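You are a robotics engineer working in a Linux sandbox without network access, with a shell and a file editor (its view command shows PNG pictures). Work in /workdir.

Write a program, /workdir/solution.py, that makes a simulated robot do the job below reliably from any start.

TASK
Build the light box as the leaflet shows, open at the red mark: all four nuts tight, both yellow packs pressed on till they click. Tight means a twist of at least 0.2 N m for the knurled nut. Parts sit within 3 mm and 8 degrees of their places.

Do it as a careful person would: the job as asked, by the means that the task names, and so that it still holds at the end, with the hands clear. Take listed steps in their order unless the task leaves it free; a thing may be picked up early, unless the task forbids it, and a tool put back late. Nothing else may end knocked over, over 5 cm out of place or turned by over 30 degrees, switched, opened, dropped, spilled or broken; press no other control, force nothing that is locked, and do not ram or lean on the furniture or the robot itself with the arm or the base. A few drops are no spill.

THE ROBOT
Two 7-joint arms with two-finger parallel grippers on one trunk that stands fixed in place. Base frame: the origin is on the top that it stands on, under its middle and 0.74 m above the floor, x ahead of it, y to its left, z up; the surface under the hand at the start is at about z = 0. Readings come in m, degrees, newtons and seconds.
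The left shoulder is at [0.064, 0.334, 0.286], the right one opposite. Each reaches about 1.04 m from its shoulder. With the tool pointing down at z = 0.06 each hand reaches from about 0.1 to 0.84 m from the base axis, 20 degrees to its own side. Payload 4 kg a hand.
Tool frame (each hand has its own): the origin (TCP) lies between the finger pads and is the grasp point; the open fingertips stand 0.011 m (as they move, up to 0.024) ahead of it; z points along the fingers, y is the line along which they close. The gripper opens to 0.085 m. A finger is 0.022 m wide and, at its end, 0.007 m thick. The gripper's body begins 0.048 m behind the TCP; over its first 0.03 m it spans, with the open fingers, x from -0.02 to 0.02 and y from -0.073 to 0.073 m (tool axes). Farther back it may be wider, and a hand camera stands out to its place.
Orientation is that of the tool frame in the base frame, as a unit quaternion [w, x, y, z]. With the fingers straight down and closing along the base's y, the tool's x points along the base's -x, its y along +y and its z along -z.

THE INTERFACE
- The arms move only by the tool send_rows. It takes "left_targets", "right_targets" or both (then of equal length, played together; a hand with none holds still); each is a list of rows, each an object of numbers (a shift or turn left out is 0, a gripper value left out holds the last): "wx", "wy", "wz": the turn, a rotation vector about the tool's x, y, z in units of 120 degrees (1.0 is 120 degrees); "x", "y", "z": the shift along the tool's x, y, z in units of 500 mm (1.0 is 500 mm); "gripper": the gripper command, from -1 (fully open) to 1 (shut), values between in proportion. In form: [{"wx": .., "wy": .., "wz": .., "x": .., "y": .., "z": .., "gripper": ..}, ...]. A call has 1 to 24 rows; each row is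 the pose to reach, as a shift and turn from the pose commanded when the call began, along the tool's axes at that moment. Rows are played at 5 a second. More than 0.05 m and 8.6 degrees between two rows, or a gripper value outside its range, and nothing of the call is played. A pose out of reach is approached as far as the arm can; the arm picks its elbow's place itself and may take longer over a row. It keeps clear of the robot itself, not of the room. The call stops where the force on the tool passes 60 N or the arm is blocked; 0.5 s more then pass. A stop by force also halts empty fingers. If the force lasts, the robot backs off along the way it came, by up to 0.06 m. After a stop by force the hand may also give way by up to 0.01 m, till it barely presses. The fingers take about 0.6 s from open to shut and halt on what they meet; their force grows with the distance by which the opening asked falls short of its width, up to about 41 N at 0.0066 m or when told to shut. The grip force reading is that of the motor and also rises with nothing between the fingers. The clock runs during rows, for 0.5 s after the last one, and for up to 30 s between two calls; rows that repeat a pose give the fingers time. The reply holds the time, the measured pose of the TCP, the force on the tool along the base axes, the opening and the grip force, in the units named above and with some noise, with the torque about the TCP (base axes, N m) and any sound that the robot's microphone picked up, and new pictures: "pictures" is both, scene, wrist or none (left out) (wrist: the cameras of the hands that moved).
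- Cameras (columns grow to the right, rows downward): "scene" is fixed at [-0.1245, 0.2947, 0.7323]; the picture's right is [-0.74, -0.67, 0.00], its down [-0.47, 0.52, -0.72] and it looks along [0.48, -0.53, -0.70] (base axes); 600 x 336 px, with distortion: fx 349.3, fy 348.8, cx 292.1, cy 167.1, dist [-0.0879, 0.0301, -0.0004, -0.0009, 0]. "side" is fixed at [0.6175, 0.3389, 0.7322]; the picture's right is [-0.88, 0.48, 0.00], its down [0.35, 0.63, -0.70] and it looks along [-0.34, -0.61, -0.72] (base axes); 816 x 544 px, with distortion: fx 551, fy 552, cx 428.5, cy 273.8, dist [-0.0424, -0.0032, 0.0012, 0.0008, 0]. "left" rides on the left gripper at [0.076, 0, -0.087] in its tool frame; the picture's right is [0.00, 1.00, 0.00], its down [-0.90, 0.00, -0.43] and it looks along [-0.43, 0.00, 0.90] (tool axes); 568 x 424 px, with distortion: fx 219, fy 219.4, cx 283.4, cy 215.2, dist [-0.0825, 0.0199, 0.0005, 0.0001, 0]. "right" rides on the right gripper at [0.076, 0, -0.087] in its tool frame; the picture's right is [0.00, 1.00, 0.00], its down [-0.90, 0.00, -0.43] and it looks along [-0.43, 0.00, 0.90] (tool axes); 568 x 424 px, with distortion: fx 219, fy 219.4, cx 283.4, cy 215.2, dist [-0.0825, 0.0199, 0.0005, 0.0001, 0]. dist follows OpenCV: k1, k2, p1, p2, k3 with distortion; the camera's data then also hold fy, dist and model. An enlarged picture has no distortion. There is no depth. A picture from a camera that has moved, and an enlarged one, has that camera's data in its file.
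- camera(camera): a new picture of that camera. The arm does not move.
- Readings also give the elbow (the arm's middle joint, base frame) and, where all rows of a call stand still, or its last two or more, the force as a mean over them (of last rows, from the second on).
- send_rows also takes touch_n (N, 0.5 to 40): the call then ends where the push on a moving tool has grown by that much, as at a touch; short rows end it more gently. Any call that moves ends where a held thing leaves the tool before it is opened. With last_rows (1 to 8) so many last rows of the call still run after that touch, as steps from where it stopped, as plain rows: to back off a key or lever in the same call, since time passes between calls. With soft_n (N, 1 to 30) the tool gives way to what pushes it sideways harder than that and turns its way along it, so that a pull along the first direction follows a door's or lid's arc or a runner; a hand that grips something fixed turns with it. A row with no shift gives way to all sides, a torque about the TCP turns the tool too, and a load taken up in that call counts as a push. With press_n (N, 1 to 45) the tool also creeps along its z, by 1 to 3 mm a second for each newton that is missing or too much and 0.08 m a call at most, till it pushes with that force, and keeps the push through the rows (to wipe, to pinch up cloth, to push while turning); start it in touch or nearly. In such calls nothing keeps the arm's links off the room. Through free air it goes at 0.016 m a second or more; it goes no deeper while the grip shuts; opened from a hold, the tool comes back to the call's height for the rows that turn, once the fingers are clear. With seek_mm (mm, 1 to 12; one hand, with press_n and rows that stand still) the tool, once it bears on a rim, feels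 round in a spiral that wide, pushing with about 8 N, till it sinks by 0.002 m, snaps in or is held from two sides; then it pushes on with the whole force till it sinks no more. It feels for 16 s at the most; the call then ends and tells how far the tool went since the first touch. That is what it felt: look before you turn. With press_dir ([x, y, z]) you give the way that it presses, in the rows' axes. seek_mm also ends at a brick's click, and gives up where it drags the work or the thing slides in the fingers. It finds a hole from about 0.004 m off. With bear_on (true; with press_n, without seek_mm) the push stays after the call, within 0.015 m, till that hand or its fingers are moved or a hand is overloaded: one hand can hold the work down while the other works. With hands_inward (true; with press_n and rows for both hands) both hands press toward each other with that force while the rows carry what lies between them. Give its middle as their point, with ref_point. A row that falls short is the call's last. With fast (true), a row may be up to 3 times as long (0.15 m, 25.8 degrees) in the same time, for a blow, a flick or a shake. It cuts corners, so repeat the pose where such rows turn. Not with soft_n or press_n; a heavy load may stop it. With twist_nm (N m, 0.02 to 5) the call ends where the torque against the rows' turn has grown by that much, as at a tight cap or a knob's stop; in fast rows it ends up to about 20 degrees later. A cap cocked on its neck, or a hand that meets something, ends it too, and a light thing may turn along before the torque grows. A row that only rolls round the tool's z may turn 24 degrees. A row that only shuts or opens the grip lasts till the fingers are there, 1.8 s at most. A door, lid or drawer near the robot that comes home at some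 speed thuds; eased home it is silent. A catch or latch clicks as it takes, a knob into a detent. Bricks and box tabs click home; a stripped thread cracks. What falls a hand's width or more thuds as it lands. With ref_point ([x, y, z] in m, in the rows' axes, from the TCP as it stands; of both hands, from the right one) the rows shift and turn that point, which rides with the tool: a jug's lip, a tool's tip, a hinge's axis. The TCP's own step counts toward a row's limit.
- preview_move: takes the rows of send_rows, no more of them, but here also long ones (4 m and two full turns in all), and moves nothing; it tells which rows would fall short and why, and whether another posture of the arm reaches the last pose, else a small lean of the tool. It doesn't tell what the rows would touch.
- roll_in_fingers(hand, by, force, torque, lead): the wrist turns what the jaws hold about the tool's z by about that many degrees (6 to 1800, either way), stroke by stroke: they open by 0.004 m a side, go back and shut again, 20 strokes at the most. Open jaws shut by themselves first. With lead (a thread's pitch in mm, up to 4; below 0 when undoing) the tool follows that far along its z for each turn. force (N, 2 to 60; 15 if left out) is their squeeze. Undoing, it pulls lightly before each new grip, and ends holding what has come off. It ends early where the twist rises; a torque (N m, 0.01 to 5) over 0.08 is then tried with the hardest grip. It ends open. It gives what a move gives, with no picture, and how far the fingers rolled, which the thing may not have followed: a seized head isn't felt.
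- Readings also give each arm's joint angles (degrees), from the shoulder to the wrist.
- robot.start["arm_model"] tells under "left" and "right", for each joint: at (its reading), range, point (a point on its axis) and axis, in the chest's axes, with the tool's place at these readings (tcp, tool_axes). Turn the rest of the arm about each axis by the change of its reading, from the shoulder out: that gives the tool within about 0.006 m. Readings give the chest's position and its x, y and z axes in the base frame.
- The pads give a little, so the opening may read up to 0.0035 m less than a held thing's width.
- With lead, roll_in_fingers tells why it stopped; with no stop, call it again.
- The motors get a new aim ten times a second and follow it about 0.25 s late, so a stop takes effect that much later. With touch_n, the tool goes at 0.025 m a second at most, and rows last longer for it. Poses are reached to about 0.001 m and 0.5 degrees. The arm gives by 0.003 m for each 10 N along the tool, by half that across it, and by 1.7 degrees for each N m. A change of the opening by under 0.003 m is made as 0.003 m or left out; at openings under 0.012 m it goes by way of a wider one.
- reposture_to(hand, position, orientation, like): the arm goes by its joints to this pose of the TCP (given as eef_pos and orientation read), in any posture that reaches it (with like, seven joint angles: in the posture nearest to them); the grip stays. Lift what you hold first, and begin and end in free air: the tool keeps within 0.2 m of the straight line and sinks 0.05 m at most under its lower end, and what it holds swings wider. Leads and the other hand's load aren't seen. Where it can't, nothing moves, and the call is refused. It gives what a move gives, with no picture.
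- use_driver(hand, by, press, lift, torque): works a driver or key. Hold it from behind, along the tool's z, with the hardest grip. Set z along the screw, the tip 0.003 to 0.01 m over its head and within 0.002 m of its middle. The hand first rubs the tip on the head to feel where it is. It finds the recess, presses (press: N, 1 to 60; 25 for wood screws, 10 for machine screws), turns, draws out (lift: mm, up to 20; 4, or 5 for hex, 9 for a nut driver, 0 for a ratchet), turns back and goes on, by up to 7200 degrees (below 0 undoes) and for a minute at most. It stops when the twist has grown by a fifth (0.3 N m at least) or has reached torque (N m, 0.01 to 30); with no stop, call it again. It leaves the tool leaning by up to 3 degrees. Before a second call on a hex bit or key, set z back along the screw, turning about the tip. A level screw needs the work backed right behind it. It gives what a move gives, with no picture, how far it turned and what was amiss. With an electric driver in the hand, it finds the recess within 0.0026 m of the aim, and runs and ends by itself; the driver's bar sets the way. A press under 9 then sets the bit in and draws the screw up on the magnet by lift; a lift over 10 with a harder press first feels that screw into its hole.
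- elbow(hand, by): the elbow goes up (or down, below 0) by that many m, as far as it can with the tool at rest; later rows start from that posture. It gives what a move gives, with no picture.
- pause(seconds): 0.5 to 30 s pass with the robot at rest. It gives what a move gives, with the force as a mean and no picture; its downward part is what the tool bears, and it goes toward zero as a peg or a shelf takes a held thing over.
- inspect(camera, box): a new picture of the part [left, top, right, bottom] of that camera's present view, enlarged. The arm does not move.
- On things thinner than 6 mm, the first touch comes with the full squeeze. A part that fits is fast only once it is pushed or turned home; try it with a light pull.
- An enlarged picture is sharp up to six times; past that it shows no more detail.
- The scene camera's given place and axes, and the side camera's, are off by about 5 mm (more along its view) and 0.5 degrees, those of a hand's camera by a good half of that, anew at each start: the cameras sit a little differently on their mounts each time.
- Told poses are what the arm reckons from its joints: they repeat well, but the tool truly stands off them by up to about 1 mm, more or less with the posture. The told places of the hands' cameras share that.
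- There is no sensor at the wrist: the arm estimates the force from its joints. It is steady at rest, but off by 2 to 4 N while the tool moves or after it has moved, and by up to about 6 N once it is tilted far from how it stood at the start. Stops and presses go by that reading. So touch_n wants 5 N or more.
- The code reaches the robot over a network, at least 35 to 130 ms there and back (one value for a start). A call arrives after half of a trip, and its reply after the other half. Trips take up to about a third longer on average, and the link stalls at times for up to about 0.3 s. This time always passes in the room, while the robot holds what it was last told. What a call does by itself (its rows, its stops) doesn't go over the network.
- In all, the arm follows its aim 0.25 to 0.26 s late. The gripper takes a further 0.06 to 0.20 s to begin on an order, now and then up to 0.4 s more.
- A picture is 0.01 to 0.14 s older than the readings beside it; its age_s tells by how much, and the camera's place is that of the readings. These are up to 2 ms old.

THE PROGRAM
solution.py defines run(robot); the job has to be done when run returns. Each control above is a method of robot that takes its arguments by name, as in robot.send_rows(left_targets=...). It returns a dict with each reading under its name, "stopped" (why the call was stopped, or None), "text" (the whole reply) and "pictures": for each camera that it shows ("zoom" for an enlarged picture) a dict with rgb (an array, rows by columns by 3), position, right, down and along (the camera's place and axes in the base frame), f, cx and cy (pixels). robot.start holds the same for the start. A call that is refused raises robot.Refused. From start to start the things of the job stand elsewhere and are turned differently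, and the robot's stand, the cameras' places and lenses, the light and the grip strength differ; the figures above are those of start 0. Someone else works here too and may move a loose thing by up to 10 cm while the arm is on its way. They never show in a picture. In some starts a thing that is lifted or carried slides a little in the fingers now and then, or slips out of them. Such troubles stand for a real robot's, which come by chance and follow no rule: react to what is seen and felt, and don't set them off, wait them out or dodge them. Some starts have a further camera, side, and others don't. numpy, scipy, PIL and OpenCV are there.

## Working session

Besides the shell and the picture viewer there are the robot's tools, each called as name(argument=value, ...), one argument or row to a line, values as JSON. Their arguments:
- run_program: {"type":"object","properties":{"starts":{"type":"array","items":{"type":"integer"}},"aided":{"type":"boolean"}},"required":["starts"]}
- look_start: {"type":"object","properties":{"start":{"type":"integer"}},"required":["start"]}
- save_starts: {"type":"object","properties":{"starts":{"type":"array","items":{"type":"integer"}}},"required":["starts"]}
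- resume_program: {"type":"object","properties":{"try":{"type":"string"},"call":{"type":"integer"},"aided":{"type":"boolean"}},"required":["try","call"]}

Start 0 reads:
clock: 0.0
left_eef_pos: [0.3748, -0.0294, 0.3495]
left_orientation: [0.0, 0.001, 1.0, 0.0]
left_contact_force: [0.0, 0.0, 0.0]
left_wrist_torque: [0.0, 0.0, 0.0]
left_grip_width: 0.0851
left_grip_force: 0.1
left_joint angles: [48.6, 22.9, 0.0, 69.7, 0.0, 87.4, 131.4]
left_elbow: [0.172, 0.211, 0.6728]
right_eef_pos: [0.276, -0.3679, 0.2898]
right_orientation: [0.0, 0.001, 1.0, 0.0]
right_contact_force: [0.0, 0.0, 0.0]
right_wrist_torque: [0.0, 0.0, 0.0]
right_grip_width: 0.0851
right_grip_force: 0.0
right_joint angles: [-95.5, -26.5, -53.4, 118.0, -21.4, 79.3, -130.7]
right_elbow: [0.071, -0.1378, 0.6598]
chest position: [0.0, -0.0001, 0.2857]
chest axes: [[1.0, -0.0002, 0.0], [0.0002, 1.0, 0.0], [0.0, 0.0, 1.0]]
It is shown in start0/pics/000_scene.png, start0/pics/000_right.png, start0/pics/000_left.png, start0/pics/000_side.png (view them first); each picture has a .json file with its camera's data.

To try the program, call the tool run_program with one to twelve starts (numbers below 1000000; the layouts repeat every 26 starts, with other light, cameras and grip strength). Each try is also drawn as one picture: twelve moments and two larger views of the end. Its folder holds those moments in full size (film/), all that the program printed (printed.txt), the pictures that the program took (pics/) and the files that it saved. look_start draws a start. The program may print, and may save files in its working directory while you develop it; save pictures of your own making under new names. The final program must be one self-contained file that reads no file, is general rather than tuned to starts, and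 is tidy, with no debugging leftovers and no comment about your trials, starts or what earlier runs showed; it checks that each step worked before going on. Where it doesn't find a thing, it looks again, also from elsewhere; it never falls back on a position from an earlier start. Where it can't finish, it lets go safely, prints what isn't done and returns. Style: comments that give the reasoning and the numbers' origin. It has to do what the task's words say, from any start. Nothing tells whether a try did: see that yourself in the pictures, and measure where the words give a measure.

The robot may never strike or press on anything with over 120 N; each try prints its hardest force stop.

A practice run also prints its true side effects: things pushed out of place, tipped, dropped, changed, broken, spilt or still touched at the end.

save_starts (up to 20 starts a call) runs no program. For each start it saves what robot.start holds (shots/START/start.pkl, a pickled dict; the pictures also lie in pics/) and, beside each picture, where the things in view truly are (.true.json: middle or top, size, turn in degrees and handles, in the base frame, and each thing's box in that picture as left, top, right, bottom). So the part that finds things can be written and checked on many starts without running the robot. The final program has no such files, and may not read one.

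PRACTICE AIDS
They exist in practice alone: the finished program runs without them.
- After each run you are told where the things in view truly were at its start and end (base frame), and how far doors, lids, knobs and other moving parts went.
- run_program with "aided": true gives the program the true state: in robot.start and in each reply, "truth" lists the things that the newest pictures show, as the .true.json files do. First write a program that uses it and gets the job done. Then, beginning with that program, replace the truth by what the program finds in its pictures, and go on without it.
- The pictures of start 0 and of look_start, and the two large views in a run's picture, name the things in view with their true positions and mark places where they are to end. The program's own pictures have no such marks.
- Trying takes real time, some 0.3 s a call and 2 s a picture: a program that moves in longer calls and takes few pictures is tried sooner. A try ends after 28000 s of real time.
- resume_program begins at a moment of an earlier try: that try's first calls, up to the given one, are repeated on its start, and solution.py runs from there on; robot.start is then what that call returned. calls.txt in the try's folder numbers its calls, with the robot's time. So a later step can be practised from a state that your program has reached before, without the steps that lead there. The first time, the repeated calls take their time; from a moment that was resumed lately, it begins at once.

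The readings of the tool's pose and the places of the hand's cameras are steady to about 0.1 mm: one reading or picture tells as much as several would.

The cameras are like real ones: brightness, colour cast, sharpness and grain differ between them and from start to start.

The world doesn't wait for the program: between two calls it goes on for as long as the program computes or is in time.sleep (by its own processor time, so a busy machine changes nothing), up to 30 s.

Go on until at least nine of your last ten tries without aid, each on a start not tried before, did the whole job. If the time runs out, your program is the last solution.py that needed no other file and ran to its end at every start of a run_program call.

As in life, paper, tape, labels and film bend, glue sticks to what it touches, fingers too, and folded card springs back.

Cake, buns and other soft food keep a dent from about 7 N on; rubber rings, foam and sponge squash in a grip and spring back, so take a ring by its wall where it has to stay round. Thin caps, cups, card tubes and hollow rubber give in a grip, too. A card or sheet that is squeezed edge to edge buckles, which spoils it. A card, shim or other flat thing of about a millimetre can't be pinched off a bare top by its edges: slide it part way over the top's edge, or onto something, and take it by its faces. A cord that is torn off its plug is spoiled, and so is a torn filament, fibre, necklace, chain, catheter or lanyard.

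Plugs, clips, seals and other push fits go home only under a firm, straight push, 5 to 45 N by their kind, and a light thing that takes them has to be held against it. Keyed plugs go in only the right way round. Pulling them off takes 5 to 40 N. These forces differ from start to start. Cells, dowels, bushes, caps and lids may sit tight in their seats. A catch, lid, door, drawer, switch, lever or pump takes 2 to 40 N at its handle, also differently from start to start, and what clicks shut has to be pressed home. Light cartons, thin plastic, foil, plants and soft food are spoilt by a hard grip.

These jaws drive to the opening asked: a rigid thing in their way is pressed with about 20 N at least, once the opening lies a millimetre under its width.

```bash
cd /workdir; ls -laR . | head -50; for f in start0/pics/*.json; do echo $f; cat $f; echo; done; nproc; free -g; python3 -V
```

```text
.:
total 16
drwxr-xr-x  4 agent agent 4096 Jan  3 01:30 .
drwxr-xr-x 22 root  root  4096 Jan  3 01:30 ..
drwxr-xr-x  2 agent agent 4096 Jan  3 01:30 pics
drwxr-xr-x  3 agent agent 4096 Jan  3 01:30 start0

./pics:
total 8
drwxr-xr-x 2 agent agent 4096 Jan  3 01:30 .
drwxr-xr-x 4 agent agent 4096 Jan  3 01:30 ..

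./start0:
total 12
drwxr-xr-x 3 agent agent 4096 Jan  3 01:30 .
drwxr-xr-x 4 agent agent 4096 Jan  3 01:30 ..
drwxr-xr-x 2 agent agent 4096 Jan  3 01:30 pics

./start0/pics:
total 1680
drwxr-xr-x 2 agent agent   4096 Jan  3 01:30 .
drwxr-xr-x 3 agent agent   4096 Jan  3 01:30 ..
-rw-r--r-- 1 agent agent    275 Jan  1  1970 000_left.json
-rw-r--r-- 1 agent agent 344033 Jan  1  1970 000_left.png
-rw-r--r-- 1 agent agent    272 Jan  1  1970 000_right.json
-rw-r--r-- 1 agent agent 356476 Jan  1  1970 000_right.png
-rw-r--r-- 1 agent agent    279 Jan  1  1970 000_scene.json
-rw-r--r-- 1 agent agent 354262 Jan  1  1970 000_scene.png
-rw-r--r-- 1 agent agent    277 Jan  1  1970 000_side.json
-rw-r--r-- 1 agent agent 634484 Jan  1  1970 000_side.png
start0/pics/000_left.json
{"position": [0.2984, -0.0294, 0.4364], "right": [0.0014, 1.0, -0.0015], "down": [0.9019, -0.0006, 0.4322], "along": [0.4322, -0.0019, -0.9019], "f": 219.0, "cx": 283.4, "cy": 215.2, "fy": 219.4, "dist": [-0.0825, 0.0199, 0.0005, 0.0001, 0], "model": "radial", "age_s": 0.09}
start0/pics/000_right.json
{"position": [0.2004, -0.367, 0.3751], "right": [0.0015, 1.0, -0.0011], "down": [0.902, -0.001, 0.4318], "along": [0.4318, -0.0017, -0.902], "f": 219.0, "cx": 283.4, "cy": 215.2, "fy": 219.4, "dist": [-0.0825, 0.0199, 0.0005, 0.0001, 0], "model": "radial", "age_s": 0.109}
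start0/pics/000_scene.json
{"position": [-0.1245, 0.2947, 0.7323], "right": [-0.7438, -0.6685, 0.0], "down": [-0.4659, 0.5184, -0.7171], "along": [0.4793, -0.5333, -0.697], "f": 349.3, "cx": 292.1, "cy": 167.1, "fy": 348.8, "dist": [-0.0879, 0.0301, -0.0004, -0.0009, 0], "model": "radial", "age_s": 0.109}
start0/pics/000_side.json
{"position": [0.6175, 0.3389, 0.7322], "right": [-0.8763, 0.4818, 0.0], "down": [0.3459, 0.6293, -0.6959], "along": [-0.3353, -0.6099, -0.7181], "f": 551.0, "cx": 428.5, "cy": 273.8, "fy": 552.0, "dist": [-0.0424, -0.0032, 0.0012, 0.0008, 0], "model": "radial", "age_s": 0.102}
2
               total        used        free      shared  buff/cache   available
Mem:               3           0           3           0           0           3
Swap:              0           0           0
Python 3.13.15
```

View /workdir/start0/pics/000_scene.png

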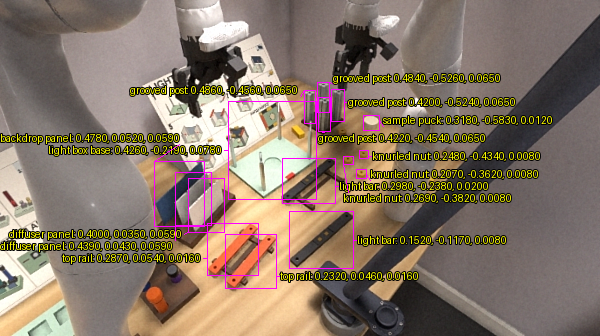

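View /workdir/start0/pics/000_side.png

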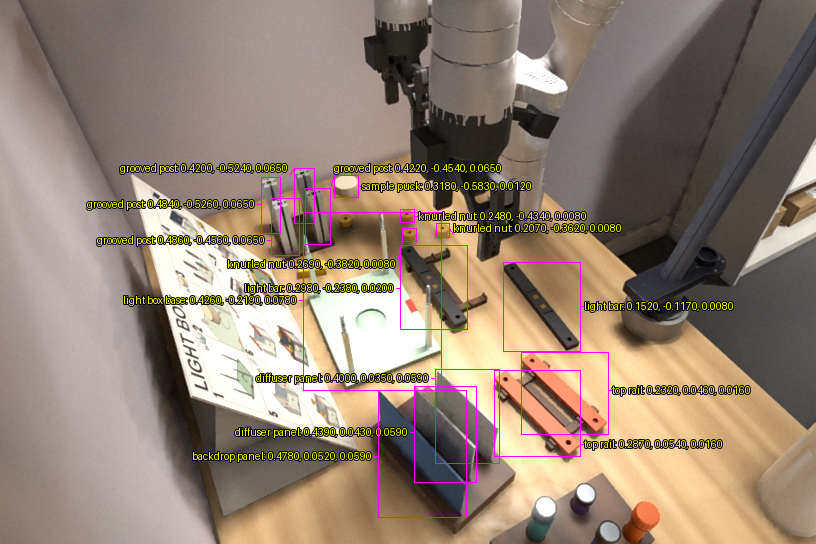

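View /workdir/start0/pics/000_left.png

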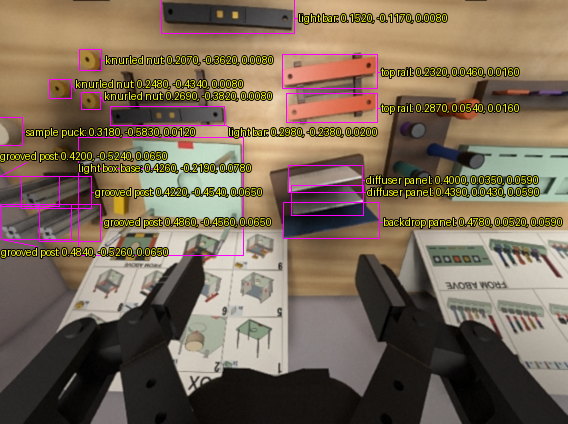

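View /workdir/start0/pics/000_right.png

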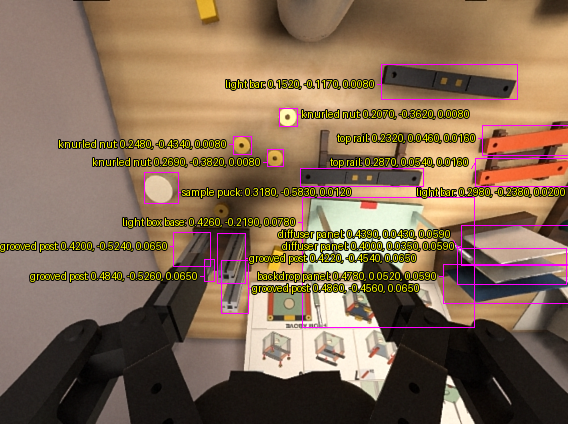

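save_starts(
  starts=[0,1,2,3,4,5,6,7,8,9,10,11,12],
)

```text
shots/0: start.pkl, pics/000_scene.true.json, pics/000_right.true.json, pics/000_left.true.json, pics/000_side.true.json
shots/1: start.pkl, pics/000_scene.true.json, pics/000_right.true.json, pics/000_left.true.json, pics/000_side.true.json
shots/2: start.pkl, pics/000_scene.true.json, pics/000_right.true.json, pics/000_left.true.json, pics/000_side.true.json
shots/3: start.pkl, pics/000_scene.true.json, pics/000_right.true.json, pics/000_left.true.json, pics/000_side.true.json
shots/4: start.pkl, pics/000_scene.true.json, pics/000_right.true.json, pics/000_left.true.json, pics/000_side.true.json
shots/5: start.pkl, pics/000_scene.true.json, pics/000_right.true.json, pics/000_left.true.json, pics/000_side.true.json
shots/6: start.pkl, pics/000_scene.true.json, pics/000_right.true.json, pics/000_left.true.json, pics/000_side.true.json
shots/7: start.pkl, pics/000_scene.true.json, pics/000_right.true.json, pics/000_left.true.json, pics/000_side.true.json
shots/8: start.pkl, pics/000_scene.true.json, pics/000_right.true.json, pics/000_left.true.json, pics/000_side.true.json
shots/9: start.pkl, pics/000_scene.true.json, pics/000_right.true.json, pics/000_left.true.json, pics/000_side.true.json
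shots/10: start.pkl, pics/000_scene.true.json, pics/000_right.true.json, pics/000_left.true.json, pics/000_side.true.json
shots/11: start.pkl, pics/000_scene.true.json, pics/000_right.true.json, pics/000_left.true.json, pics/000_side.true.json
shots/12: start.pkl, pics/000_scene.true.json, pics/000_right.true.json, pics/000_left.true.json, pics/000_side.true.json
```

look_start(
  start=1,
)

```text
clock: 0.0
left_eef_pos: [0.5435, -0.0036, 0.3081]
left_orientation: [0.0, -0.001, 1.0, 0.0]
left_contact_force: [0.0, 0.0, 0.0]
left_wrist_torque: [0.0, 0.0, 0.0]
left_grip_width: 0.0852
left_grip_force: 0.1
left_joint angles: [27.0, 41.9, -19.6, 46.8, 13.0, 92.9, 138.8]
left_elbow: [0.312, 0.208, 0.6]
right_eef_pos: [0.3796, -0.4992, 0.3073]
right_orientation: [0.0, 0.001, 1.0, 0.0]
right_contact_force: [0.0, 0.0, 0.0]
right_wrist_torque: [0.0, 0.0, 0.0]
right_grip_width: 0.0852
right_grip_force: 0.0
right_joint angles: [0.5, 8.4, 33.3, 98.6, -4.7, 74.5, -146.3]
right_elbow: [0.1251, -0.3361, 0.7021]
chest position: [-0.0, 0.0002, 0.2858]
chest axes: [[1.0, 0.0, 0.0], [0.0, 1.0, 0.0], [0.0, 0.0, 1.0]]
pictures: runs/002_start1/pics/000_scene.png, runs/002_start1/pics/000_right.png, runs/002_start1/pics/000_left.png, runs/002_start1/pics/000_side.png
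```

```bash
cd /workdir; cat shots/0/pics/000_side.true.json; echo; cat shots/0/pics/000_right.true.json; echo; python3 -c "
import pickle
d=pickle.load(open('shots/0/start.pkl','rb'))
for k,v in d.items():
    if k=='pictures':
        for c,p in v.items(): print(c,{a:(b if a!='rgb' else b.shape) for a,b in p.items()})
    else: print(k,v)
"; ls shots/0/pics; pip list 2>/dev/null; which gcc g++ cc
```

```text
{"time_s": 0.0, "things": [{"name": "light box base", "centre": [0.426, -0.219, 0.078], "size": [0.21, 0.16, 0.156], "yaw": -93.0, "tilt": 0, "foot_top_z": [0.0, 0.156], "box": [303, 212, 441, 390]}, {"name": "grooved post", "centre": [0.486, -0.456, 0.065], "size": [0.024, 0.024, 0.11], "yaw": -92.0, "tilt": 0, "foot_top_z": [0.01, 0.12], "box": [271, 198, 299, 255]}, {"name": "grooved post", "centre": [0.484, -0.526, 0.065], "size": [0.024, 0.024, 0.11], "yaw": -92.0, "tilt": 0, "foot_top_z": [0.01, 0.12], "box": [261, 177, 280, 233]}, {"name": "grooved post", "centre": [0.422, -0.454, 0.065], "size": [0.024, 0.024, 0.11], "yaw": -92.0, "tilt": 0, "foot_top_z": [0.01, 0.12], "box": [305, 188, 330, 244]}, {"name": "grooved post", "centre": [0.42, -0.524, 0.065], "size": [0.024, 0.024, 0.11], "yaw": -92.0, "tilt": 0, "foot_top_z": [0.01, 0.12], "box": [294, 168, 314, 223]}, {"name": "diffuser panel", "centre": [0.4, 0.035, 0.059], "size": [0.114, 0.003, 0.108], "yaw": -78.0, "tilt": 2, "foot_top_z": [0.005, 0.113], "box": [435, 369, 499, 463]}, {"name": "diffuser panel", "centre": [0.439, 0.043, 0.059], "size": [0.114, 0.003, 0.108], "yaw": -78.0, "tilt": 2, "foot_top_z": [0.005, 0.113], "box": [414, 386, 476, 482]}, {"name": "backdrop panel", "centre": [0.478, 0.052, 0.059], "size": [0.164, 0.003, 0.108], "yaw": -78.0, "tilt": 2, "foot_top_z": [0.005, 0.113], "box":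 [378, 390, 466, 517]}, {"name": "sample puck", "centre": [0.318, -0.583, 0.012], "size": [0.05, 0.05, 0.024], "yaw": -4.0, "tilt": 0, "foot_top_z": [0.0, 0.024], "box": [334, 175, 358, 197]}, {"name": "top rail", "centre": [0.232, 0.046, 0.016], "size": [0.154, 0.024, 0.008], "yaw": -82.0, "tilt": 0, "foot_top_z": [0.012, 0.02], "box": [521, 352, 608, 434]}, {"name": "light bar", "centre": [0.152, -0.117, 0.008], "size": [0.204, 0.024, 0.016], "yaw": 86.0, "tilt": 0, "foot_top_z": [0.0, 0.016], "box": [503, 262, 580, 351]}, {"name": "top rail", "centre": [0.287, 0.054, 0.016], "size": [0.154, 0.024, 0.008], "yaw": -82.0, "tilt": 0, "foot_top_z": [0.012, 0.02], "box": [494, 370, 580, 456]}, {"name": "light bar", "centre": [0.298, -0.238, 0.02], "size": [0.204, 0.024, 0.016], "yaw": -91.0, "tilt": 0, "foot_top_z": [0.012, 0.028], "box": [400, 245, 467, 329]}, {"name": "knurled nut", "centre": [0.207, -0.362, 0.008], "size": [0.027, 0.026, 0.016], "yaw": 105.0, "tilt": 0, "foot_top_z": [0.0, 0.016], "box": [436, 223, 449, 237]}, {"name": "knurled nut", "centre": [0.248, -0.434, 0.008], "size": [0.027, 0.026, 0.016], "yaw": 54.0, "tilt": 0, "foot_top_z": [0.0, 0.016], "box": [400, 209, 414, 222]}, {"name": "knurled nut", "centre": [0.269, -0.382, 0.008], "size": [0.027, 0.026, 0.016], "yaw": 88.0, "tilt": 0, "foot_top_z": [0.0, 0.016], "box": [402, 228, 416, 241]}]}
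{"time_s": 0.0, "things": [{"name": "light box base", "centre": [0.426, -0.219, 0.078], "size": [0.21, 0.16, 0.156], "yaw": -93.0, "tilt": 0, "foot_top_z": [0.0, 0.156], "box": [302, 197, 474, 327]}, {"name": "grooved post", "centre": [0.486, -0.456, 0.065], "size": [0.024, 0.024, 0.11], "yaw": -92.0, "tilt": 0, "foot_top_z": [0.01, 0.12], "box": [221, 260, 248, 313]}, {"name": "grooved post", "centre": [0.484, -0.526, 0.065], "size": [0.024, 0.024, 0.11], "yaw": -92.0, "tilt": 0, "foot_top_z": [0.01, 0.12], "box": [204, 259, 214, 281]}, {"name": "grooved post", "centre": [0.422, -0.454, 0.065], "size": [0.024, 0.024, 0.11], "yaw": -92.0, "tilt": 0, "foot_top_z": [0.01, 0.12], "box": [217, 233, 245, 283]}, {"name": "grooved post", "centre": [0.42, -0.524, 0.065], "size": [0.024, 0.024, 0.11], "yaw": -92.0, "tilt": 0, "foot_top_z": [0.01, 0.12], "box": [173, 232, 210, 266]}, {"name": "diffuser panel", "centre": [0.4, 0.035, 0.059], "size": [0.114, 0.003, 0.108], "yaw": -78.0, "tilt": 2, "foot_top_z": [0.005, 0.113], "box": [461, 225, 574, 265]}, {"name": "diffuser panel", "centre": [0.439, 0.043, 0.059], "size": [0.114, 0.003, 0.108], "yaw": -78.0, "tilt": 2, "foot_top_z": [0.005, 0.113], "box": [457, 248, 566, 284]}, {"name": "backdrop panel", "centre": [0.478, 0.052, 0.059], "size": [0.164, 0.003, 0.108], "yaw": -78.0, "tilt": 2, "foot_top_z": [0.005, 0.113], "box": [443, 264, 573, 303]}, {"name": "sample puck", "centre": [0.318, -0.583, 0.012], "size": [0.05, 0.05, 0.024], "yaw": -4.0, "tilt": 0, "foot_top_z": [0.0, 0.024], "box": [144, 172, 178, 203]}, {"name": "top rail", "centre": [0.232, 0.046, 0.016], "size": [0.154, 0.024, 0.008], "yaw": -82.0, "tilt": 0, "foot_top_z": [0.012, 0.02], "box": [482, 125, 574, 155]}, {"name": "light bar", "centre": [0.152, -0.117, 0.008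], "size": [0.204, 0.024, 0.016], "yaw": 86.0, "tilt": 0, "foot_top_z": [0.0, 0.016], "box": [381, 64, 517, 99]}, {"name": "top rail", "centre": [0.287, 0.054, 0.016], "size": [0.154, 0.024, 0.008], "yaw": -82.0, "tilt": 0, "foot_top_z": [0.012, 0.02], "box": [475, 158, 570, 186]}, {"name": "light bar", "centre": [0.298, -0.238, 0.02], "size": [0.204, 0.024, 0.016], "yaw": -91.0, "tilt": 0, "foot_top_z": [0.012, 0.028], "box": [300, 168, 423, 186]}, {"name": "knurled nut", "centre": [0.207, -0.362, 0.008], "size": [0.027, 0.026, 0.016], "yaw": 105.0, "tilt": 0, "foot_top_z": [0.0, 0.016], "box": [279, 108, 297, 126]}, {"name": "knurled nut", "centre": [0.248, -0.434, 0.008], "size": [0.027, 0.026, 0.016], "yaw": 54.0, "tilt": 0, "foot_top_z": [0.0, 0.016], "box": [233, 136, 251, 154]}, {"name": "knurled nut", "centre": [0.269, -0.382, 0.008], "size": [0.027, 0.026, 0.016], "yaw": 88.0, "tilt": 0, "foot_top_z": [0.0, 0.016], "box": [267, 149, 283, 166]}]}
stopped None
text clock: 0.0
left_eef_pos: [0.3748, -0.0294, 0.3495]
left_orientation: [0.0, 0.001, 1.0, 0.0]
left_contact_force: [0.0, 0.0, 0.0]
left_wrist_torque: [0.0, 0.0, 0.0]
left_grip_width: 0.0851
left_grip_force: 0.1
left_joint angles: [48.6, 22.9, 0.0, 69.7, 0.0, 87.4, 131.4]
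left_elbow: [0.172, 0.211, 0.6728]
right_eef_pos: [0.276, -0.3679, 0.2898]
right_orientation: [0.0, 0.001, 1.0, 0.0]
right_contact_force: [0.0, 0.0, 0.0]
right_wrist_torque: [0.0, 0.0, 0.0]
right_grip_width: 0.0851
right_grip_force: 0.0
right_joint angles: [-95.5, -26.5, -53.4, 118.0, -21.4, 79.3, -130.7]
right_elbow: [0.071, -0.1378, 0.6598]
chest position: [0.0, -0.0001, 0.2857]
chest axes: [[1.0, -0.0002, 0.0], [0.0002, 1.0, 0.0], [0.0, 0.0, 1.0]]
clock 0.0
left_eef_pos [0.3748, -0.0294, 0.3495]
left_orientation [0.0, 0.001, 1.0, 0.0]
left_contact_force [0.0, 0.0, 0.0]
left_wrist_torque [0.0, 0.0, 0.0]
left_grip_width 0.0851
left_grip_force 0.1
left_joint angles [48.6, 22.9, 0.0, 69.7, 0.0, 87.4, 131.4]
left_elbow [0.172, 0.211, 0.6728]
right_eef_pos [0.276, -0.3679, 0.2898]
right_orientation [0.0, 0.001, 1.0, 0.0]
right_contact_force [0.0, 0.0, 0.0]
right_wrist_torque [0.0, 0.0, 0.0]
right_grip_width 0.0851
right_grip_force 0.0
right_joint angles [-95.5, -26.5, -53.4, 118.0, -21.4, 79.3, -130.7]
right_elbow [0.071, -0.1378, 0.6598]
chest position [0.0, -0.0001, 0.2857]
chest axes [[1.0, -0.0002, 0.0], [0.0002, 1.0, 0.0], [0.0, 0.0, 1.0]]
scene {'position': array([-0.1245,  0.2947,  0.7323]), 'right': array([-0.7438, -0.6685,  0.    ]), 'down': array([-0.4659,  0.5184, -0.7171]), 'along': array([ 0.4793, -0.5333, -0.697 ]), 'f': 349.3, 'cx': 292.1, 'cy': 167.1, 'fy': 348.8, 'dist': array([-0.0879,  0.0301, -0.0004, -0.0009,  0.    ]), 'model': 'radial', 'age_s': 0.109, 'rgb': (336, 600, 3)}
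right {'position': array([ 0.2004, -0.367 ,  0.3751]), 'right': array([ 0.0015,  1.    , -0.0011]), 'down': array([ 0.902 , -0.001 ,  0.4318]), 'along': array([ 0.4318, -0.0017, -0.902 ]), 'f': 219.0, 'cx': 283.4, 'cy': 215.2, 'fy': 219.4, 'dist': array([-0.0825,  0.0199,  0.0005,  0.0001,  0.    ]), 'model': 'radial', 'age_s': 0.109, 'rgb': (424, 568, 3)}
left {'position': array([ 0.2984, -0.0294,  0.4364]), 'right': array([ 0.0014,  1.    , -0.0015]), 'down': array([ 9.019e-01, -6.000e-04,  4.322e-01]), 'along': array([ 0.4322, -0.0019, -0.9019]), 'f': 219.0, 'cx': 283.4, 'cy': 215.2, 'fy': 219.4, 'dist': array([-0.0825,  0.0199,  0.0005,  0.0001,  0.    ]), 'model': 'radial', 'age_s': 0.09, 'rgb': (424, 568, 3)}
side {'position': array([0.6175, 0.3389, 0.7322]), 'right': array([-0.8763,  0.4818,  0.    ]), 'down': array([ 0.3459,  0.6293, -0.6959]), 'along': array([-0.3353, -0.6099, -0.7181]), 'f': 551.0, 'cx': 428.5, 'cy': 273.8, 'fy': 552.0, 'dist': array([-0.0424, -0.0032,  0.0012,  0.0008,  0.    ]), 'model': 'radial', 'age_s': 0.102, 'rgb': (544, 816, 3)}
arm_model {'left': {'at': [48.59, 22.91, -0.05, 69.7, 0.02, 87.39, 131.42], 'range': [[-175.0, 175.0], [-126.0, 126.0], [-175.0, 175.0], [2.0, 145.0], [-175.0, 175.0], [-117.0, 117.0], [-175.0, 175.0]], 'point': [[0.06, 0.33, -0.1283], [0.064, 0.3336, 0.0], [0.123, 0.2764, 0.1938], [0.1724, 0.2107, 0.3876], [0.3052, 0.0502, 0.3781], [0.375, -0.0293, 0.3733], [0.3749, -0.0294, 0.2058]], 'axis': [[0.0, 0.0, -1.0], [0.75, 0.6614, 0.0], [0.2575, -0.292, 0.9211], [0.7505, 0.6609, -0.0003], [0.6602, -0.7497, -0.0455], [0.7505, 0.6609, 0.0001], [0.0001, 0.0001, -1.0]], 'slides': [False, False, False, False, False, False, False], 'tcp': [0.3749, -0.0294, 0.0638], 'tool_axes': [[-1.0, 0.0008, -0.0001], [0.0008, 1.0, 0.0001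], [0.0001, 0.0001, -1.0]]}, 'right': {'at': [-95.53, -26.5, -53.4, 118.02, -21.37, 79.32, -130.69], 'range': [[-175.0, 175.0], [-126.0, 126.0], [-175.0, 175.0], [2.0, 145.0], [-175.0, 175.0], [-117.0, 117.0], [-175.0, 175.0]], 'point': [[0.06, -0.33, -0.1283], [0.0546, -0.3295, 0.0], [0.0573, -0.2354, 0.1883], [0.0706, -0.1378, 0.3743], [0.2082, -0.2891, 0.3333], [0.2761, -0.368, 0.3137], [0.2762, -0.3678, 0.1462]], 'axis': [[0.0, 0.0, 1.0], [0.9953, -0.0964, 0.0], [-0.043, -0.4441, -0.895], [0.6626, 0.6577, -0.3582], [-0.6398, 0.7457, 0.1857], [0.7589, 0.6512, -0.0001], [0.0003, -0.0002, 1.0]], 'slides': [False, False, False, False, False, False, False], 'tcp': [0.2762, -0.3678, 0.0042], 'tool_axes': [[-1.0, 0.001, 0.0003], [0.001, 1.0, 0.0002], [-0.0003, 0.0002, -1.0]]}}
000_left.json
000_left.png
000_left.true.json
000_right.json
000_right.png
000_right.true.json
000_scene.json
000_scene.png
000_scene.true.json
000_side.json
000_side.png
000_side.true.jsonwhich: no gcc in (/usr/local/sbin:/usr/local/bin:/usr/sbin:/usr/bin:/sbin:/bin)
which: no g++ in (/usr/local/sbin:/usr/local/bin:/usr/sbin:/usr/bin:/sbin:/bin)
which: no cc in (/usr/local/sbin:/usr/local/bin:/usr/sbin:/usr/bin:/sbin:/bin)
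```

View /workdir/runs/002_start1/pics/000_side.png

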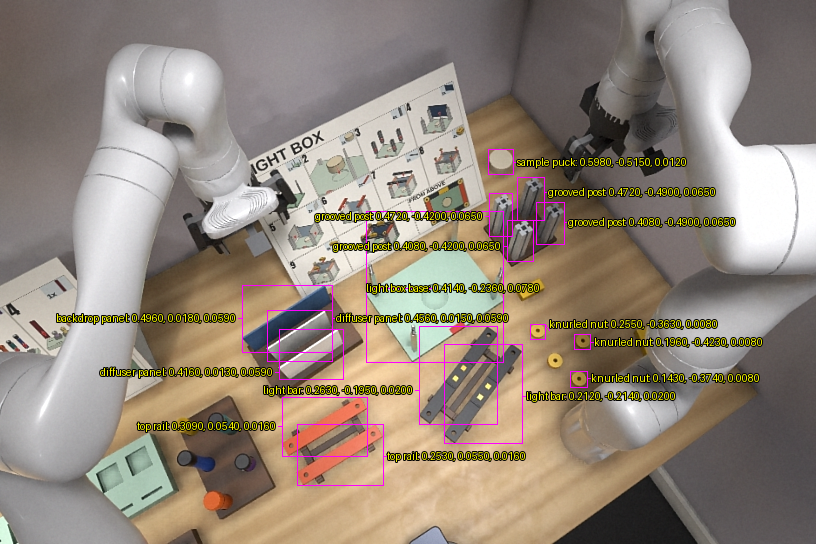

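View /workdir/runs/002_start1/pics/000_scene.png

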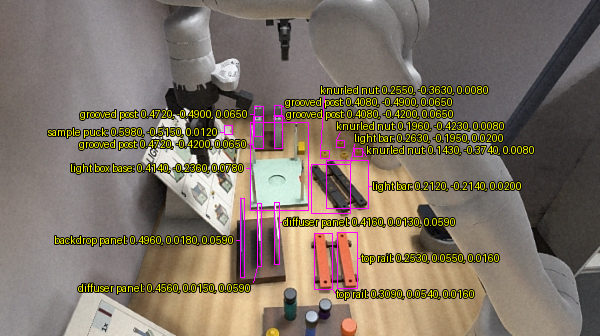

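save_starts(
  starts=[13,14,15,16,17,18,19,20,21,22,23,24,25],
)

```text
shots/13: start.pkl, pics/000_scene.true.json, pics/000_right.true.json, pics/000_left.true.json, pics/000_side.true.json
shots/14: start.pkl, pics/000_scene.true.json, pics/000_right.true.json, pics/000_left.true.json, pics/000_side.true.json
shots/15: start.pkl, pics/000_scene.true.json, pics/000_right.true.json, pics/000_left.true.json, pics/000_side.true.json
shots/16: start.pkl, pics/000_scene.true.json, pics/000_right.true.json, pics/000_left.true.json, pics/000_side.true.json
shots/17: start.pkl, pics/000_scene.true.json, pics/000_right.true.json, pics/000_left.true.json, pics/000_side.true.json
shots/18: start.pkl, pics/000_scene.true.json, pics/000_right.true.json, pics/000_left.true.json, pics/000_side.true.json
shots/19: start.pkl, pics/000_scene.true.json, pics/000_right.true.json, pics/000_left.true.json, pics/000_side.true.json
shots/20: start.pkl, pics/000_scene.true.json, pics/000_right.true.json, pics/000_left.true.json, pics/000_side.true.json
shots/21: start.pkl, pics/000_scene.true.json, pics/000_right.true.json, pics/000_left.true.json, pics/000_side.true.json
shots/22: start.pkl, pics/000_scene.true.json, pics/000_right.true.json, pics/000_left.true.json, pics/000_side.true.json
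shots/23: start.pkl, pics/000_scene.true.json, pics/000_right.true.json, pics/000_left.true.json, pics/000_side.true.json
shots/24: start.pkl, pics/000_scene.true.json, pics/000_right.true.json, pics/000_left.true.json, pics/000_side.true.json
shots/25: start.pkl, pics/000_scene.true.json, pics/000_right.true.json, pics/000_left.true.json, pics/000_side.true.json
```

```bash
cd /workdir; mkdir -p dev view; cat > dev/layouts.py <<'E'
import json,glob,pickle,numpy as np
for s in range(26):
    seen={}
    for f in glob.glob(f'shots/{s}/pics/*.true.json'):
        for t in json.load(open(f))['things']:
            seen[(t['name'],tuple(t['centre']))]=t
    d=pickle.load(open(f'shots/{s}/start.pkl','rb'))
    print('== start',s,'L',d['left_eef_pos'],'R',d['right_eef_pos'],'chest',d['chest position'], list(d['pictures']))
    by={}
    for (n,c),t in sorted(seen.items()):
        by.setdefault(n,[]).append(t)
    for n,l in by.items():
        print('  ',n,' | '.join(f"{t['centre'][0]:.3f},{t['centre'][1]:.3f},{t['centre'][2]:.3f} y{t['yaw']:.0f}" for t in l), l[0]['size'])
E
python3 dev/layouts.py > dev/layouts.txt; head -150 dev/layouts.txt
```

```text
== start 0 L [0.3748, -0.0294, 0.3495] R [0.276, -0.3679, 0.2898] chest [0.0, -0.0001, 0.2857] ['scene', 'right', 'left', 'side']
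   backdrop panel 0.478,0.052,0.059 y-78 [0.164, 0.003, 0.108]
   diffuser panel 0.400,0.035,0.059 y-78 | 0.439,0.043,0.059 y-78 [0.114, 0.003, 0.108]
   grooved post 0.420,-0.524,0.065 y-92 | 0.422,-0.454,0.065 y-92 | 0.484,-0.526,0.065 y-92 | 0.486,-0.456,0.065 y-92 [0.024, 0.024, 0.11]
   knurled nut 0.207,-0.362,0.008 y105 | 0.248,-0.434,0.008 y54 | 0.269,-0.382,0.008 y88 [0.027, 0.026, 0.016]
   light bar 0.152,-0.117,0.008 y86 | 0.298,-0.238,0.020 y-91 [0.204, 0.024, 0.016]
   light box base 0.426,-0.219,0.078 y-93 [0.21, 0.16, 0.156]
   sample puck 0.318,-0.583,0.012 y-4 [0.05, 0.05, 0.024]
   top rail 0.232,0.046,0.016 y-82 | 0.287,0.054,0.016 y-82 [0.154, 0.024, 0.008]
== start 1 L [0.5435, -0.0036, 0.3081] R [0.3796, -0.4992, 0.3073] chest [-0.0, 0.0002, 0.2858] ['scene', 'right', 'left', 'side']
   backdrop panel 0.496,0.018,0.059 y-86 [0.164, 0.003, 0.108]
   diffuser panel 0.416,0.013,0.059 y-86 | 0.456,0.015,0.059 y-86 [0.114, 0.003, 0.108]
   grooved post 0.408,-0.490,0.065 y-90 | 0.408,-0.420,0.065 y-90 | 0.472,-0.490,0.065 y-90 | 0.472,-0.420,0.065 y-90 [0.024, 0.024, 0.11]
   knurled nut 0.143,-0.374,0.008 y174 | 0.196,-0.423,0.008 y-49 | 0.255,-0.363,0.008 y-104 [0.027, 0.026, 0.016]
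   light bar 0.212,-0.214,0.020 y-69 | 0.263,-0.195,0.020 y-69 [0.204, 0.024, 0.016]
   light box base 0.414,-0.236,0.078 y-87 [0.21, 0.16, 0.156]
   sample puck 0.598,-0.515,0.012 y-166 [0.05, 0.05, 0.024]
   top rail 0.253,0.055,0.016 y-90 | 0.309,0.054,0.016 y-90 [0.154, 0.024, 0.008]
== start 2 L [0.5366, -0.0866, 0.2968] R [0.4744, -0.5161, 0.279] chest [0.0001, 0.0, 0.2858] ['scene', 'right', 'left', 'side']
   backdrop panel 0.468,0.004,0.059 y-87 [0.164, 0.003, 0.108]
   diffuser panel 0.388,0.000,0.059 y-87 | 0.428,0.002,0.059 y-87 [0.114, 0.003, 0.108]
   grooved post 0.415,-0.467,0.065 y-103 | 0.430,-0.399,0.065 y-103 | 0.477,-0.481,0.065 y-103 | 0.492,-0.413,0.065 y-103 [0.024, 0.024, 0.11]
   knurled nut 0.222,-0.394,0.008 y129 | 0.274,-0.414,0.008 y87 | 0.288,-0.359,0.008 y-35 [0.027, 0.026, 0.016]
   light bar 0.154,-0.452,0.008 y-81 | 0.171,-0.139,0.008 y81 [0.204, 0.024, 0.016]
   light box base 0.424,-0.240,0.078 y84 [0.21, 0.16, 0.156]
   sample puck 0.346,-0.577,0.012 y-131 [0.05, 0.05, 0.024]
   top rail 0.258,0.006,0.016 y-97 | 0.314,0.000,0.016 y-97 [0.154, 0.024, 0.008]
== start 3 L [0.5424, -0.0335, 0.2967] R [0.3981, -0.4847, 0.2685] chest [0.0001, 0.0, 0.2858] ['scene', 'right', 'left', 'side']
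   backdrop panel 0.481,0.014,0.059 y-102 [0.164, 0.003, 0.108]
   diffuser panel 0.403,0.031,0.059 y-102 | 0.442,0.022,0.059 y-102 [0.114, 0.003, 0.108]
   grooved post 0.418,-0.512,0.065 y-95 | 0.424,-0.442,0.065 y-95 | 0.482,-0.518,0.065 y-95 | 0.488,-0.448,0.065 y-95 [0.024, 0.024, 0.11]
   knurled nut 0.257,-0.495,0.008 y3 | 0.258,-0.395,0.008 y-167 | 0.433,-0.370,0.008 y-154 [0.027, 0.026, 0.016]
   light bar 0.145,-0.285,0.008 y88 | 0.243,-0.234,0.020 y-86 [0.204, 0.024, 0.016]
   light box base 0.420,-0.216,0.078 y90 [0.21, 0.16, 0.156]
   sample puck 0.280,-0.591,0.012 y50 [0.05, 0.05, 0.024]
   top rail 0.218,0.016,0.016 y-129 | 0.261,-0.020,0.016 y-129 [0.154, 0.024, 0.008]
== start 4 L [0.3718, -0.0578, 0.3431] R [0.3685, -0.5255, 0.3471] chest [-0.0001, -0.0, 0.2858] ['scene', 'right', 'left', 'side']
   backdrop panel 0.438,-0.049,0.059 y-79 [0.164, 0.003, 0.108]
   diffuser panel 0.360,-0.064,0.059 y-79 | 0.399,-0.057,0.059 y-79 [0.114, 0.003, 0.108]
   grooved post 0.369,-0.465,0.065 y-75 | 0.388,-0.533,0.065 y-75 | 0.431,-0.448,0.065 y-75 | 0.449,-0.516,0.065 y-75 [0.024, 0.024, 0.11]
   knurled nut 0.058,-0.481,0.008 y103 | 0.175,-0.424,0.008 y-73 | 0.239,-0.433,0.008 y-107 [0.027, 0.026, 0.016]
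   light bar 0.164,-0.272,0.020 y-79 | 0.217,-0.261,0.020 y-79 [0.204, 0.024, 0.016]
   light box base 0.358,-0.296,0.078 y-87 [0.21, 0.16, 0.156]
   sample puck 0.307,-0.627,0.012 y115 [0.05, 0.05, 0.024]
   top rail 0.191,0.002,0.016 y-130 | 0.234,-0.033,0.016 y-130 [0.154, 0.024, 0.008]
== start 5 L [0.3761, -0.003, 0.3515] R [0.3162, -0.3335, 0.3394] chest [0.0, -0.0001, 0.2859] ['scene', 'right', 'left', 'side']
   backdrop panel 0.492,0.217,0.059 y-98 [0.164, 0.003, 0.108]
   diffuser panel 0.413,0.227,0.059 y-98 | 0.453,0.222,0.059 y-98 [0.114, 0.003, 0.108]
   grooved post 0.412,-0.184,0.065 y-90 | 0.413,-0.254,0.065 y-90 | 0.476,-0.183,0.065 y-90 | 0.477,-0.253,0.065 y-90 [0.024, 0.024, 0.11]
   knurled nut 0.104,-0.197,0.008 y103 | 0.292,-0.371,0.008 y7 | 0.295,-0.207,0.008 y-95 [0.027, 0.026, 0.016]
   light bar 0.218,-0.017,0.020 y-92 | 0.272,-0.019,0.020 y-92 [0.204, 0.024, 0.016]
   light box base 0.427,-0.018,0.078 y-88 [0.21, 0.16, 0.156]
   sample puck 0.404,-0.333,0.012 y-99 [0.05, 0.05, 0.024]
   top rail 0.210,0.194,0.016 y-79 | 0.265,0.205,0.016 y-79 [0.154, 0.024, 0.008]
== start 6 L [0.5401, -0.0577, 0.3254] R [0.2963, -0.3517, 0.2534] chest [-0.0001, -0.0, 0.2858] ['scene', 'right', 'left', 'side']
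   backdrop panel 0.486,0.095,0.059 y-99 [0.164, 0.003, 0.108]
   diffuser panel 0.406,0.107,0.059 y-99 | 0.446,0.101,0.059 y-99 [0.114, 0.003, 0.108]
   grooved post 0.433,-0.365,0.065 y-92 | 0.436,-0.295,0.065 y-92 | 0.497,-0.368,0.065 y-92 | 0.500,-0.298,0.065 y-92 [0.024, 0.024, 0.11]
   knurled nut 0.121,-0.406,0.008 y-94 | 0.234,-0.254,0.008 y-31 | 0.287,-0.218,0.008 y164 [0.027, 0.026, 0.016]
   light bar 0.140,-0.165,0.008 y-116 | 0.234,-0.106,0.020 y-94 [0.204, 0.024, 0.016]
   light box base 0.424,-0.130,0.078 y-94 [0.21, 0.16, 0.156]
   sample puck 0.430,-0.468,0.012 y145 [0.05, 0.05, 0.024]
   top rail 0.196,0.091,0.016 y-52 | 0.241,0.125,0.016 y-52 [0.154, 0.024, 0.008]
== start 7 L [0.5395, -0.0678, 0.3218] R [0.36, -0.4728, 0.3527] chest [-0.0001, -0.0, 0.2858] ['scene', 'right', 'left', 'side']
   backdrop panel 0.468,0.141,0.059 y-85 [0.164, 0.003, 0.108]
   diffuser panel 0.388,0.134,0.059 y-85 | 0.428,0.138,0.059 y-85 [0.114, 0.003, 0.108]
   grooved post 0.415,-0.375,0.065 y-98 | 0.425,-0.305,0.065 y-98 | 0.479,-0.383,0.065 y-98 | 0.488,-0.314,0.065 y-98 [0.024, 0.024, 0.11]
   knurled nut 0.174,-0.178,0.008 y-139 | 0.206,-0.298,0.008 y-73 | 0.216,-0.354,0.008 y-138 [0.027, 0.026, 0.016]
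   light bar 0.162,-0.037,0.008 y-92 | 0.294,-0.128,0.020 y-90 [0.204, 0.024, 0.016]
   light box base 0.422,-0.125,0.078 y-82 [0.21, 0.16, 0.156]
   sample puck 0.458,-0.495,0.012 y122 [0.05, 0.05, 0.024]
   top rail 0.230,0.076,0.016 y-95 | 0.286,0.071,0.016 y-95 [0.154, 0.024, 0.008]
== start 8 L [0.375, -0.03, 0.2799] R [0.275, -0.368, 0.3339] chest [0.0001, -0.0001, 0.2859] ['scene', 'right', 'left', 'side']
   backdrop panel 0.442,0.193,0.059 y-96 [0.164, 0.003, 0.108]
   diffuser panel 0.363,0.201,0.059 y-96 | 0.403,0.197,0.059 y-96 [0.114, 0.003, 0.108]
   grooved post 0.414,-0.302,0.065 y-91 | 0.415,-0.232,0.065 y-91 | 0.478,-0.303,0.065 y-91 | 0.479,-0.233,0.065 y-91 [0.024, 0.024, 0.11]
   knurled nut 0.157,-0.216,0.008 y-169 | 0.256,-0.214,0.008 y-77 | 0.319,-0.360,0.008 y-86 [0.027, 0.026, 0.016]
   light bar 0.215,-0.013,0.020 y-58 | 0.261,0.016,0.020 y-58 [0.204, 0.024, 0.016]
   light box base 0.435,-0.025,0.078 y-90 [0.21, 0.16, 0.156]
   sample puck 0.227,-0.393,0.012 y72 [0.05, 0.05, 0.024]
   top rail 0.216,0.240,0.016 y-110 | 0.268,0.220,0.016 y-110 [0.154, 0.024, 0.008]
== start 9 L [0.5424, 0.0304, 0.3265] R [0.3173, -0.3332, 0.3] chest [-0.0, 0.0001, 0.2859] ['scene', 'right', 'left', 'side']
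   backdrop panel 0.456,0.217,0.059 y-100 [0.164, 0.003, 0.108]
   diffuser panel 0.378,0.231,0.059 y-100 | 0.417,0.224,0.059 y-100 [0.114, 0.003, 0.108]
   grooved post 0.407,-0.188,0.065 y-86 | 0.413,-0.258,0.065 y-86 | 0.471,-0.183,0.065 y-86 | 0.476,-0.253,0.065 y-86 [0.024, 0.024, 0.11]
   knurled nut 0.077,-0.117,0.008 y176 | 0.190,-0.179,0.008 y-151 | 0.271,-0.219,0.008 y-174 [0.027, 0.026, 0.016]
   light bar 0.238,-0.005,0.020 y-94 | 0.292,-0.008,0.020 y-94 [0.204, 0.024, 0.016]
   light box base 0.415,-0.042,0.078 y-90 [0.21, 0.16, 0.156]
   sample puck 0.507,-0.387,0.012 y-165 [0.05, 0.05, 0.024]
   top rail 0.190,0.212,0.016 y-92 | 0.246,0.210,0.016 y-92 [0.154, 0.024, 0.008]
== start 10 L [0.5432, -0.0161, 0.3154] R [0.3955, -0.3715, 0.3502] chest [-0.0, 0.0001, 0.2859] ['scene', 'right', 'left', 'side']
   backdrop panel 0.466,0.241,0.059 y-87 [0.164, 0.003, 0.108]
   diffuser panel 0.386,0.237,0.059 y-87 | 0.426,0.239,0.059 y-87 [0.114, 0.003, 0.108]
   grooved post 0.428,-0.251,0.065 y-92 | 0.430,-0.181,0.065 y-92 | 0.491,-0.254,0.065 y-92 | 0.494,-0.184,0.065 y-92 [0.024, 0.024, 0.11]
   knurled nut 0.142,-0.079,0.008 y28 | 0.251,-0.318,0.008 y-17 | 0.358,-0.281,0.008 y132 [0.027, 0.026, 0.016]
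   light bar 0.151,0.065,0.008 y-97 | 0.237,0.015,0.020 y-103 [0.204, 0.024, 0.016]
   light box base 0.426,-0.014,0.078 y-93 [0.21, 0.16, 0.156]
   sample puck 0.048,-0.204,0.012 y-53 [0.05, 0.05, 0.024]
   top rail 0.262,0.211,0.016 y-81 | 0.317,0.220,0.016 y-81 [0.154, 0.024, 0.008]
== start 11 L [0.369, -0.0729, 0.3534] R [0.4622, -0.5535, 0.3331] chest [0.0001, -0.0, 0.2859] ['scene', 'right', 'left', 'side']
   backdrop panel 0.496,0.033,0.059 y-88 [0.164, 0.003, 0.108]
   diffuser panel 0.416,0.029,0.059 y-88 | 0.456,0.031,0.059 y-88 [0.114, 0.003, 0.108]
   grooved post 0.426,-0.442,0.065 y-98 | 0.436,-0.373,0.065 y-98 | 0.489,-0.451,0.065 y-98 | 0.499,-0.382,0.065 y-98 [0.024, 0.024, 0.11]
   knurled nut 0.089,-0.468,0.008 y24 | 0.254,-0.385,0.008 y-71 | 0.323,-0.545,0.008 y-94 [0.027, 0.026, 0.016]
   light bar 0.244,-0.205,0.020 y-87 | 0.297,-0.202,0.020 y-87 [0.204, 0.024, 0.016]
   light box base 0.418,-0.223,0.078 y-91 [0.21, 0.16, 0.156]
   sample puck 0.170,-0.356,0.012 y94 [0.05, 0.05, 0.024]
   top rail 0.269,0.048,0.016 y-84 | 0.325,0.055,0.016 y-84 [0.154, 0.024, 0.008]
== start 12 L [0.4533, -0.0759, 0.3528] R [0.4078, -0.6322, 0.2721] chest [-0.0, 0.0, 0.2858] ['scene', 'right', 'left', 'side']
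   backdrop panel 0.484,-0.071,0.059 y-79 [0.164, 0.003, 0.108]
   diffuser panel 0.405,-0.086,0.059 y-79 | 0.444,-0.079,0.059 y-79 [0.114, 0.003, 0.108]
   grooved post 0.407,-0.524,0.065 y-89 | 0.408,-0.594,0.065 y-89 | 0.471,-0.523,0.065 y-89 | 0.472,-0.593,0.065 y-89 [0.024, 0.024, 0.11]
   knurled nut 0.112,-0.520,0.008 y-49 | 0.237,-0.519,0.008 y-43 | 0.306,-0.507,0.008 y-79 [0.027, 0.026, 0.016]
   light bar 0.225,-0.463,0.008 y1 | 0.232,-0.311,0.020 y-89 [0.204, 0.024, 0.016]
   light box base 0.408,-0.311,0.078 y-90 [0.21, 0.16, 0.156]
   sample puck 0.300,-0.683,0.012 y-41 [0.05, 0.05, 0.024]
   top rail 0.213,-0.117,0.016 y-59 | 0.261,-0.087,0.016 y-59 [0.154, 0.024, 0.008]
== start 13 L [0.3716, -0.058, 0.3343] R [0.3573, -0.5158, 0.3374] chest [-0.0001, 0.0001, 0.2857] ['scene', 'right', 'left', 'side']
   backdrop panel 0.495,0.042,0.059 y-87 [0.164, 0.003, 0.108]
   diffuser panel 0.416,0.037,0.059 y-87 | 0.456,0.040,0.059 y-87 [0.114, 0.003, 0.108]
   grooved post 0.407,-0.484,0.065 y-100 | 0.420,-0.415,0.065 y-100 | 0.470,-0.496,0.065 y-100 | 0.483,-0.427,0.065 y-100 [0.024, 0.024, 0.11]
   knurled nut 0.225,-0.544,0.008 y121 | 0.230,-0.427,0.008 y-79 | 0.285,-0.384,0.008 y-39 [0.027, 0.026, 0.016]
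   light bar 0.162,-0.387,0.008 y-85 | 0.230,-0.230,0.020 y-90 [0.204, 0.024, 0.016]
   light box base 0.420,-0.220,0.078 y-77 [0.21, 0.16, 0.156]
   sample puck 0.137,-0.193,0.012 y98 [0.05, 0.05, 0.024]
   top rail 0.155,-0.049,0.016 y-67 | 0.207,-0.027,0.016 y-67 [0.154, 0.024, 0.008]
== start 14 L [0.5417, -0.0367, 0.3111] R [0.3687, -0.5652, 0.3529] chest [-0.0001, -0.0, 0.2857] ['scene', 'right', 'left', 'side']
   backdrop panel 0.443,0.026,0.059 y-87 [0.164, 0.003, 0.108]
   diffuser panel 0.363,0.022,0.059 y-87 | 0.403,0.024,0.059 y-87 [0.114, 0.003, 0.108]
   grooved post 0.408,-0.464,0.065 y-109 | 0.431,-0.398,0.065 y-109 | 0.469,-0.485,0.065 y-109 | 0.491,-0.418,0.065 y-109 [0.024, 0.024, 0.11]
   knurled nut 0.228,-0.374,0.008 y-18 | 0.253,-0.564,0.008 y64 | 0.285,-0.384,0.008 y-115 [0.027, 0.026, 0.016]
   light bar 0.160,-0.255,0.008 y-89 | 0.275,-0.218,0.020 y-90 [0.204, 0.024, 0.016]
   light box base 0.414,-0.224,0.078 y-99 [0.21, 0.16, 0.156]
   sample puck 0.328,-0.558,0.012 y108 [0.05, 0.05, 0.024]
   top rail 0.201,-0.001,0.016 y-87 | 0.257,0.002,0.016 y-87 [0.154, 0.024, 0.008]
== start 15 L [0.376, 0.0047, 0.2523] R [0.2913, -0.3558, 0.247] chest [0.0, -0.0, 0.286] ['scene', 'right', 'left', 'side']
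   backdrop panel 0.471,0.260,0.059 y-79 [0.164, 0.003, 0.108]
   diffuser panel 0.393,0.245,0.059 y-79 | 0.432,0.252,0.059 y-79 [0.114, 0.003, 0.108]
   grooved post 0.408,-0.217,0.065 y-80 | 0.421,-0.286,0.065 y-80 | 0.471,-0.205,0.065 y-80 | 0.484,-0.274,0.065 y-80 [0.024, 0.024, 0.11]
   knurled nut 0.076,-0.224,0.008 y47 | 0.077,-0.105,0.008 y71 | 0.263,-0.222,0.008 y85 [0.027, 0.026, 0.016]
   light bar 0.218,-0.068,0.020 y-89 | 0.272,-0.068,0.020 y-89 [0.204, 0.024, 0.016]
   light box base 0.411,-0.050,0.078 y-95 [0.21, 0.16, 0.156]
   sample puck 0.150,-0.122,0.012 y-171 [0.05, 0.05, 0.024]
   top rail 0.188,0.192,0.016 y-105 | 0.242,0.177,0.016 y-105 [0.154, 0.024, 0.008]
== start 16 L [0.5414, 0.0479, 0.3352] R [0.3177, -0.3332, 0.3113] chest [0.0, -0.0001, 0.2858] ['scene', 'right', 'left', 'side']
   backdrop panel 0.477,0.250,0.059 y-96 [0.164, 0.003, 0.108]
   diffuser panel 0.398,0.258,0.059 y-96 | 0.437,0.254,0.059 y-96 [0.114, 0.003, 0.108]
   grooved post 0.417,-0.316,0.065 y-93 | 0.422,-0.246,0.065 y-93 | 0.481,-0.319,0.065 y-93 | 0.485,-0.250,0.065 y-93 [0.024, 0.024, 0.11]
   knurled nut 0.050,-0.177,0.008 y64 | 0.228,-0.269,0.008 y-160 | 0.301,-0.197,0.008 y-113 [0.027, 0.026, 0.016]
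   light bar 0.195,0.008,0.020 y-101 | 0.248,-0.002,0.020 y-101 [0.204, 0.024, 0.016]
```

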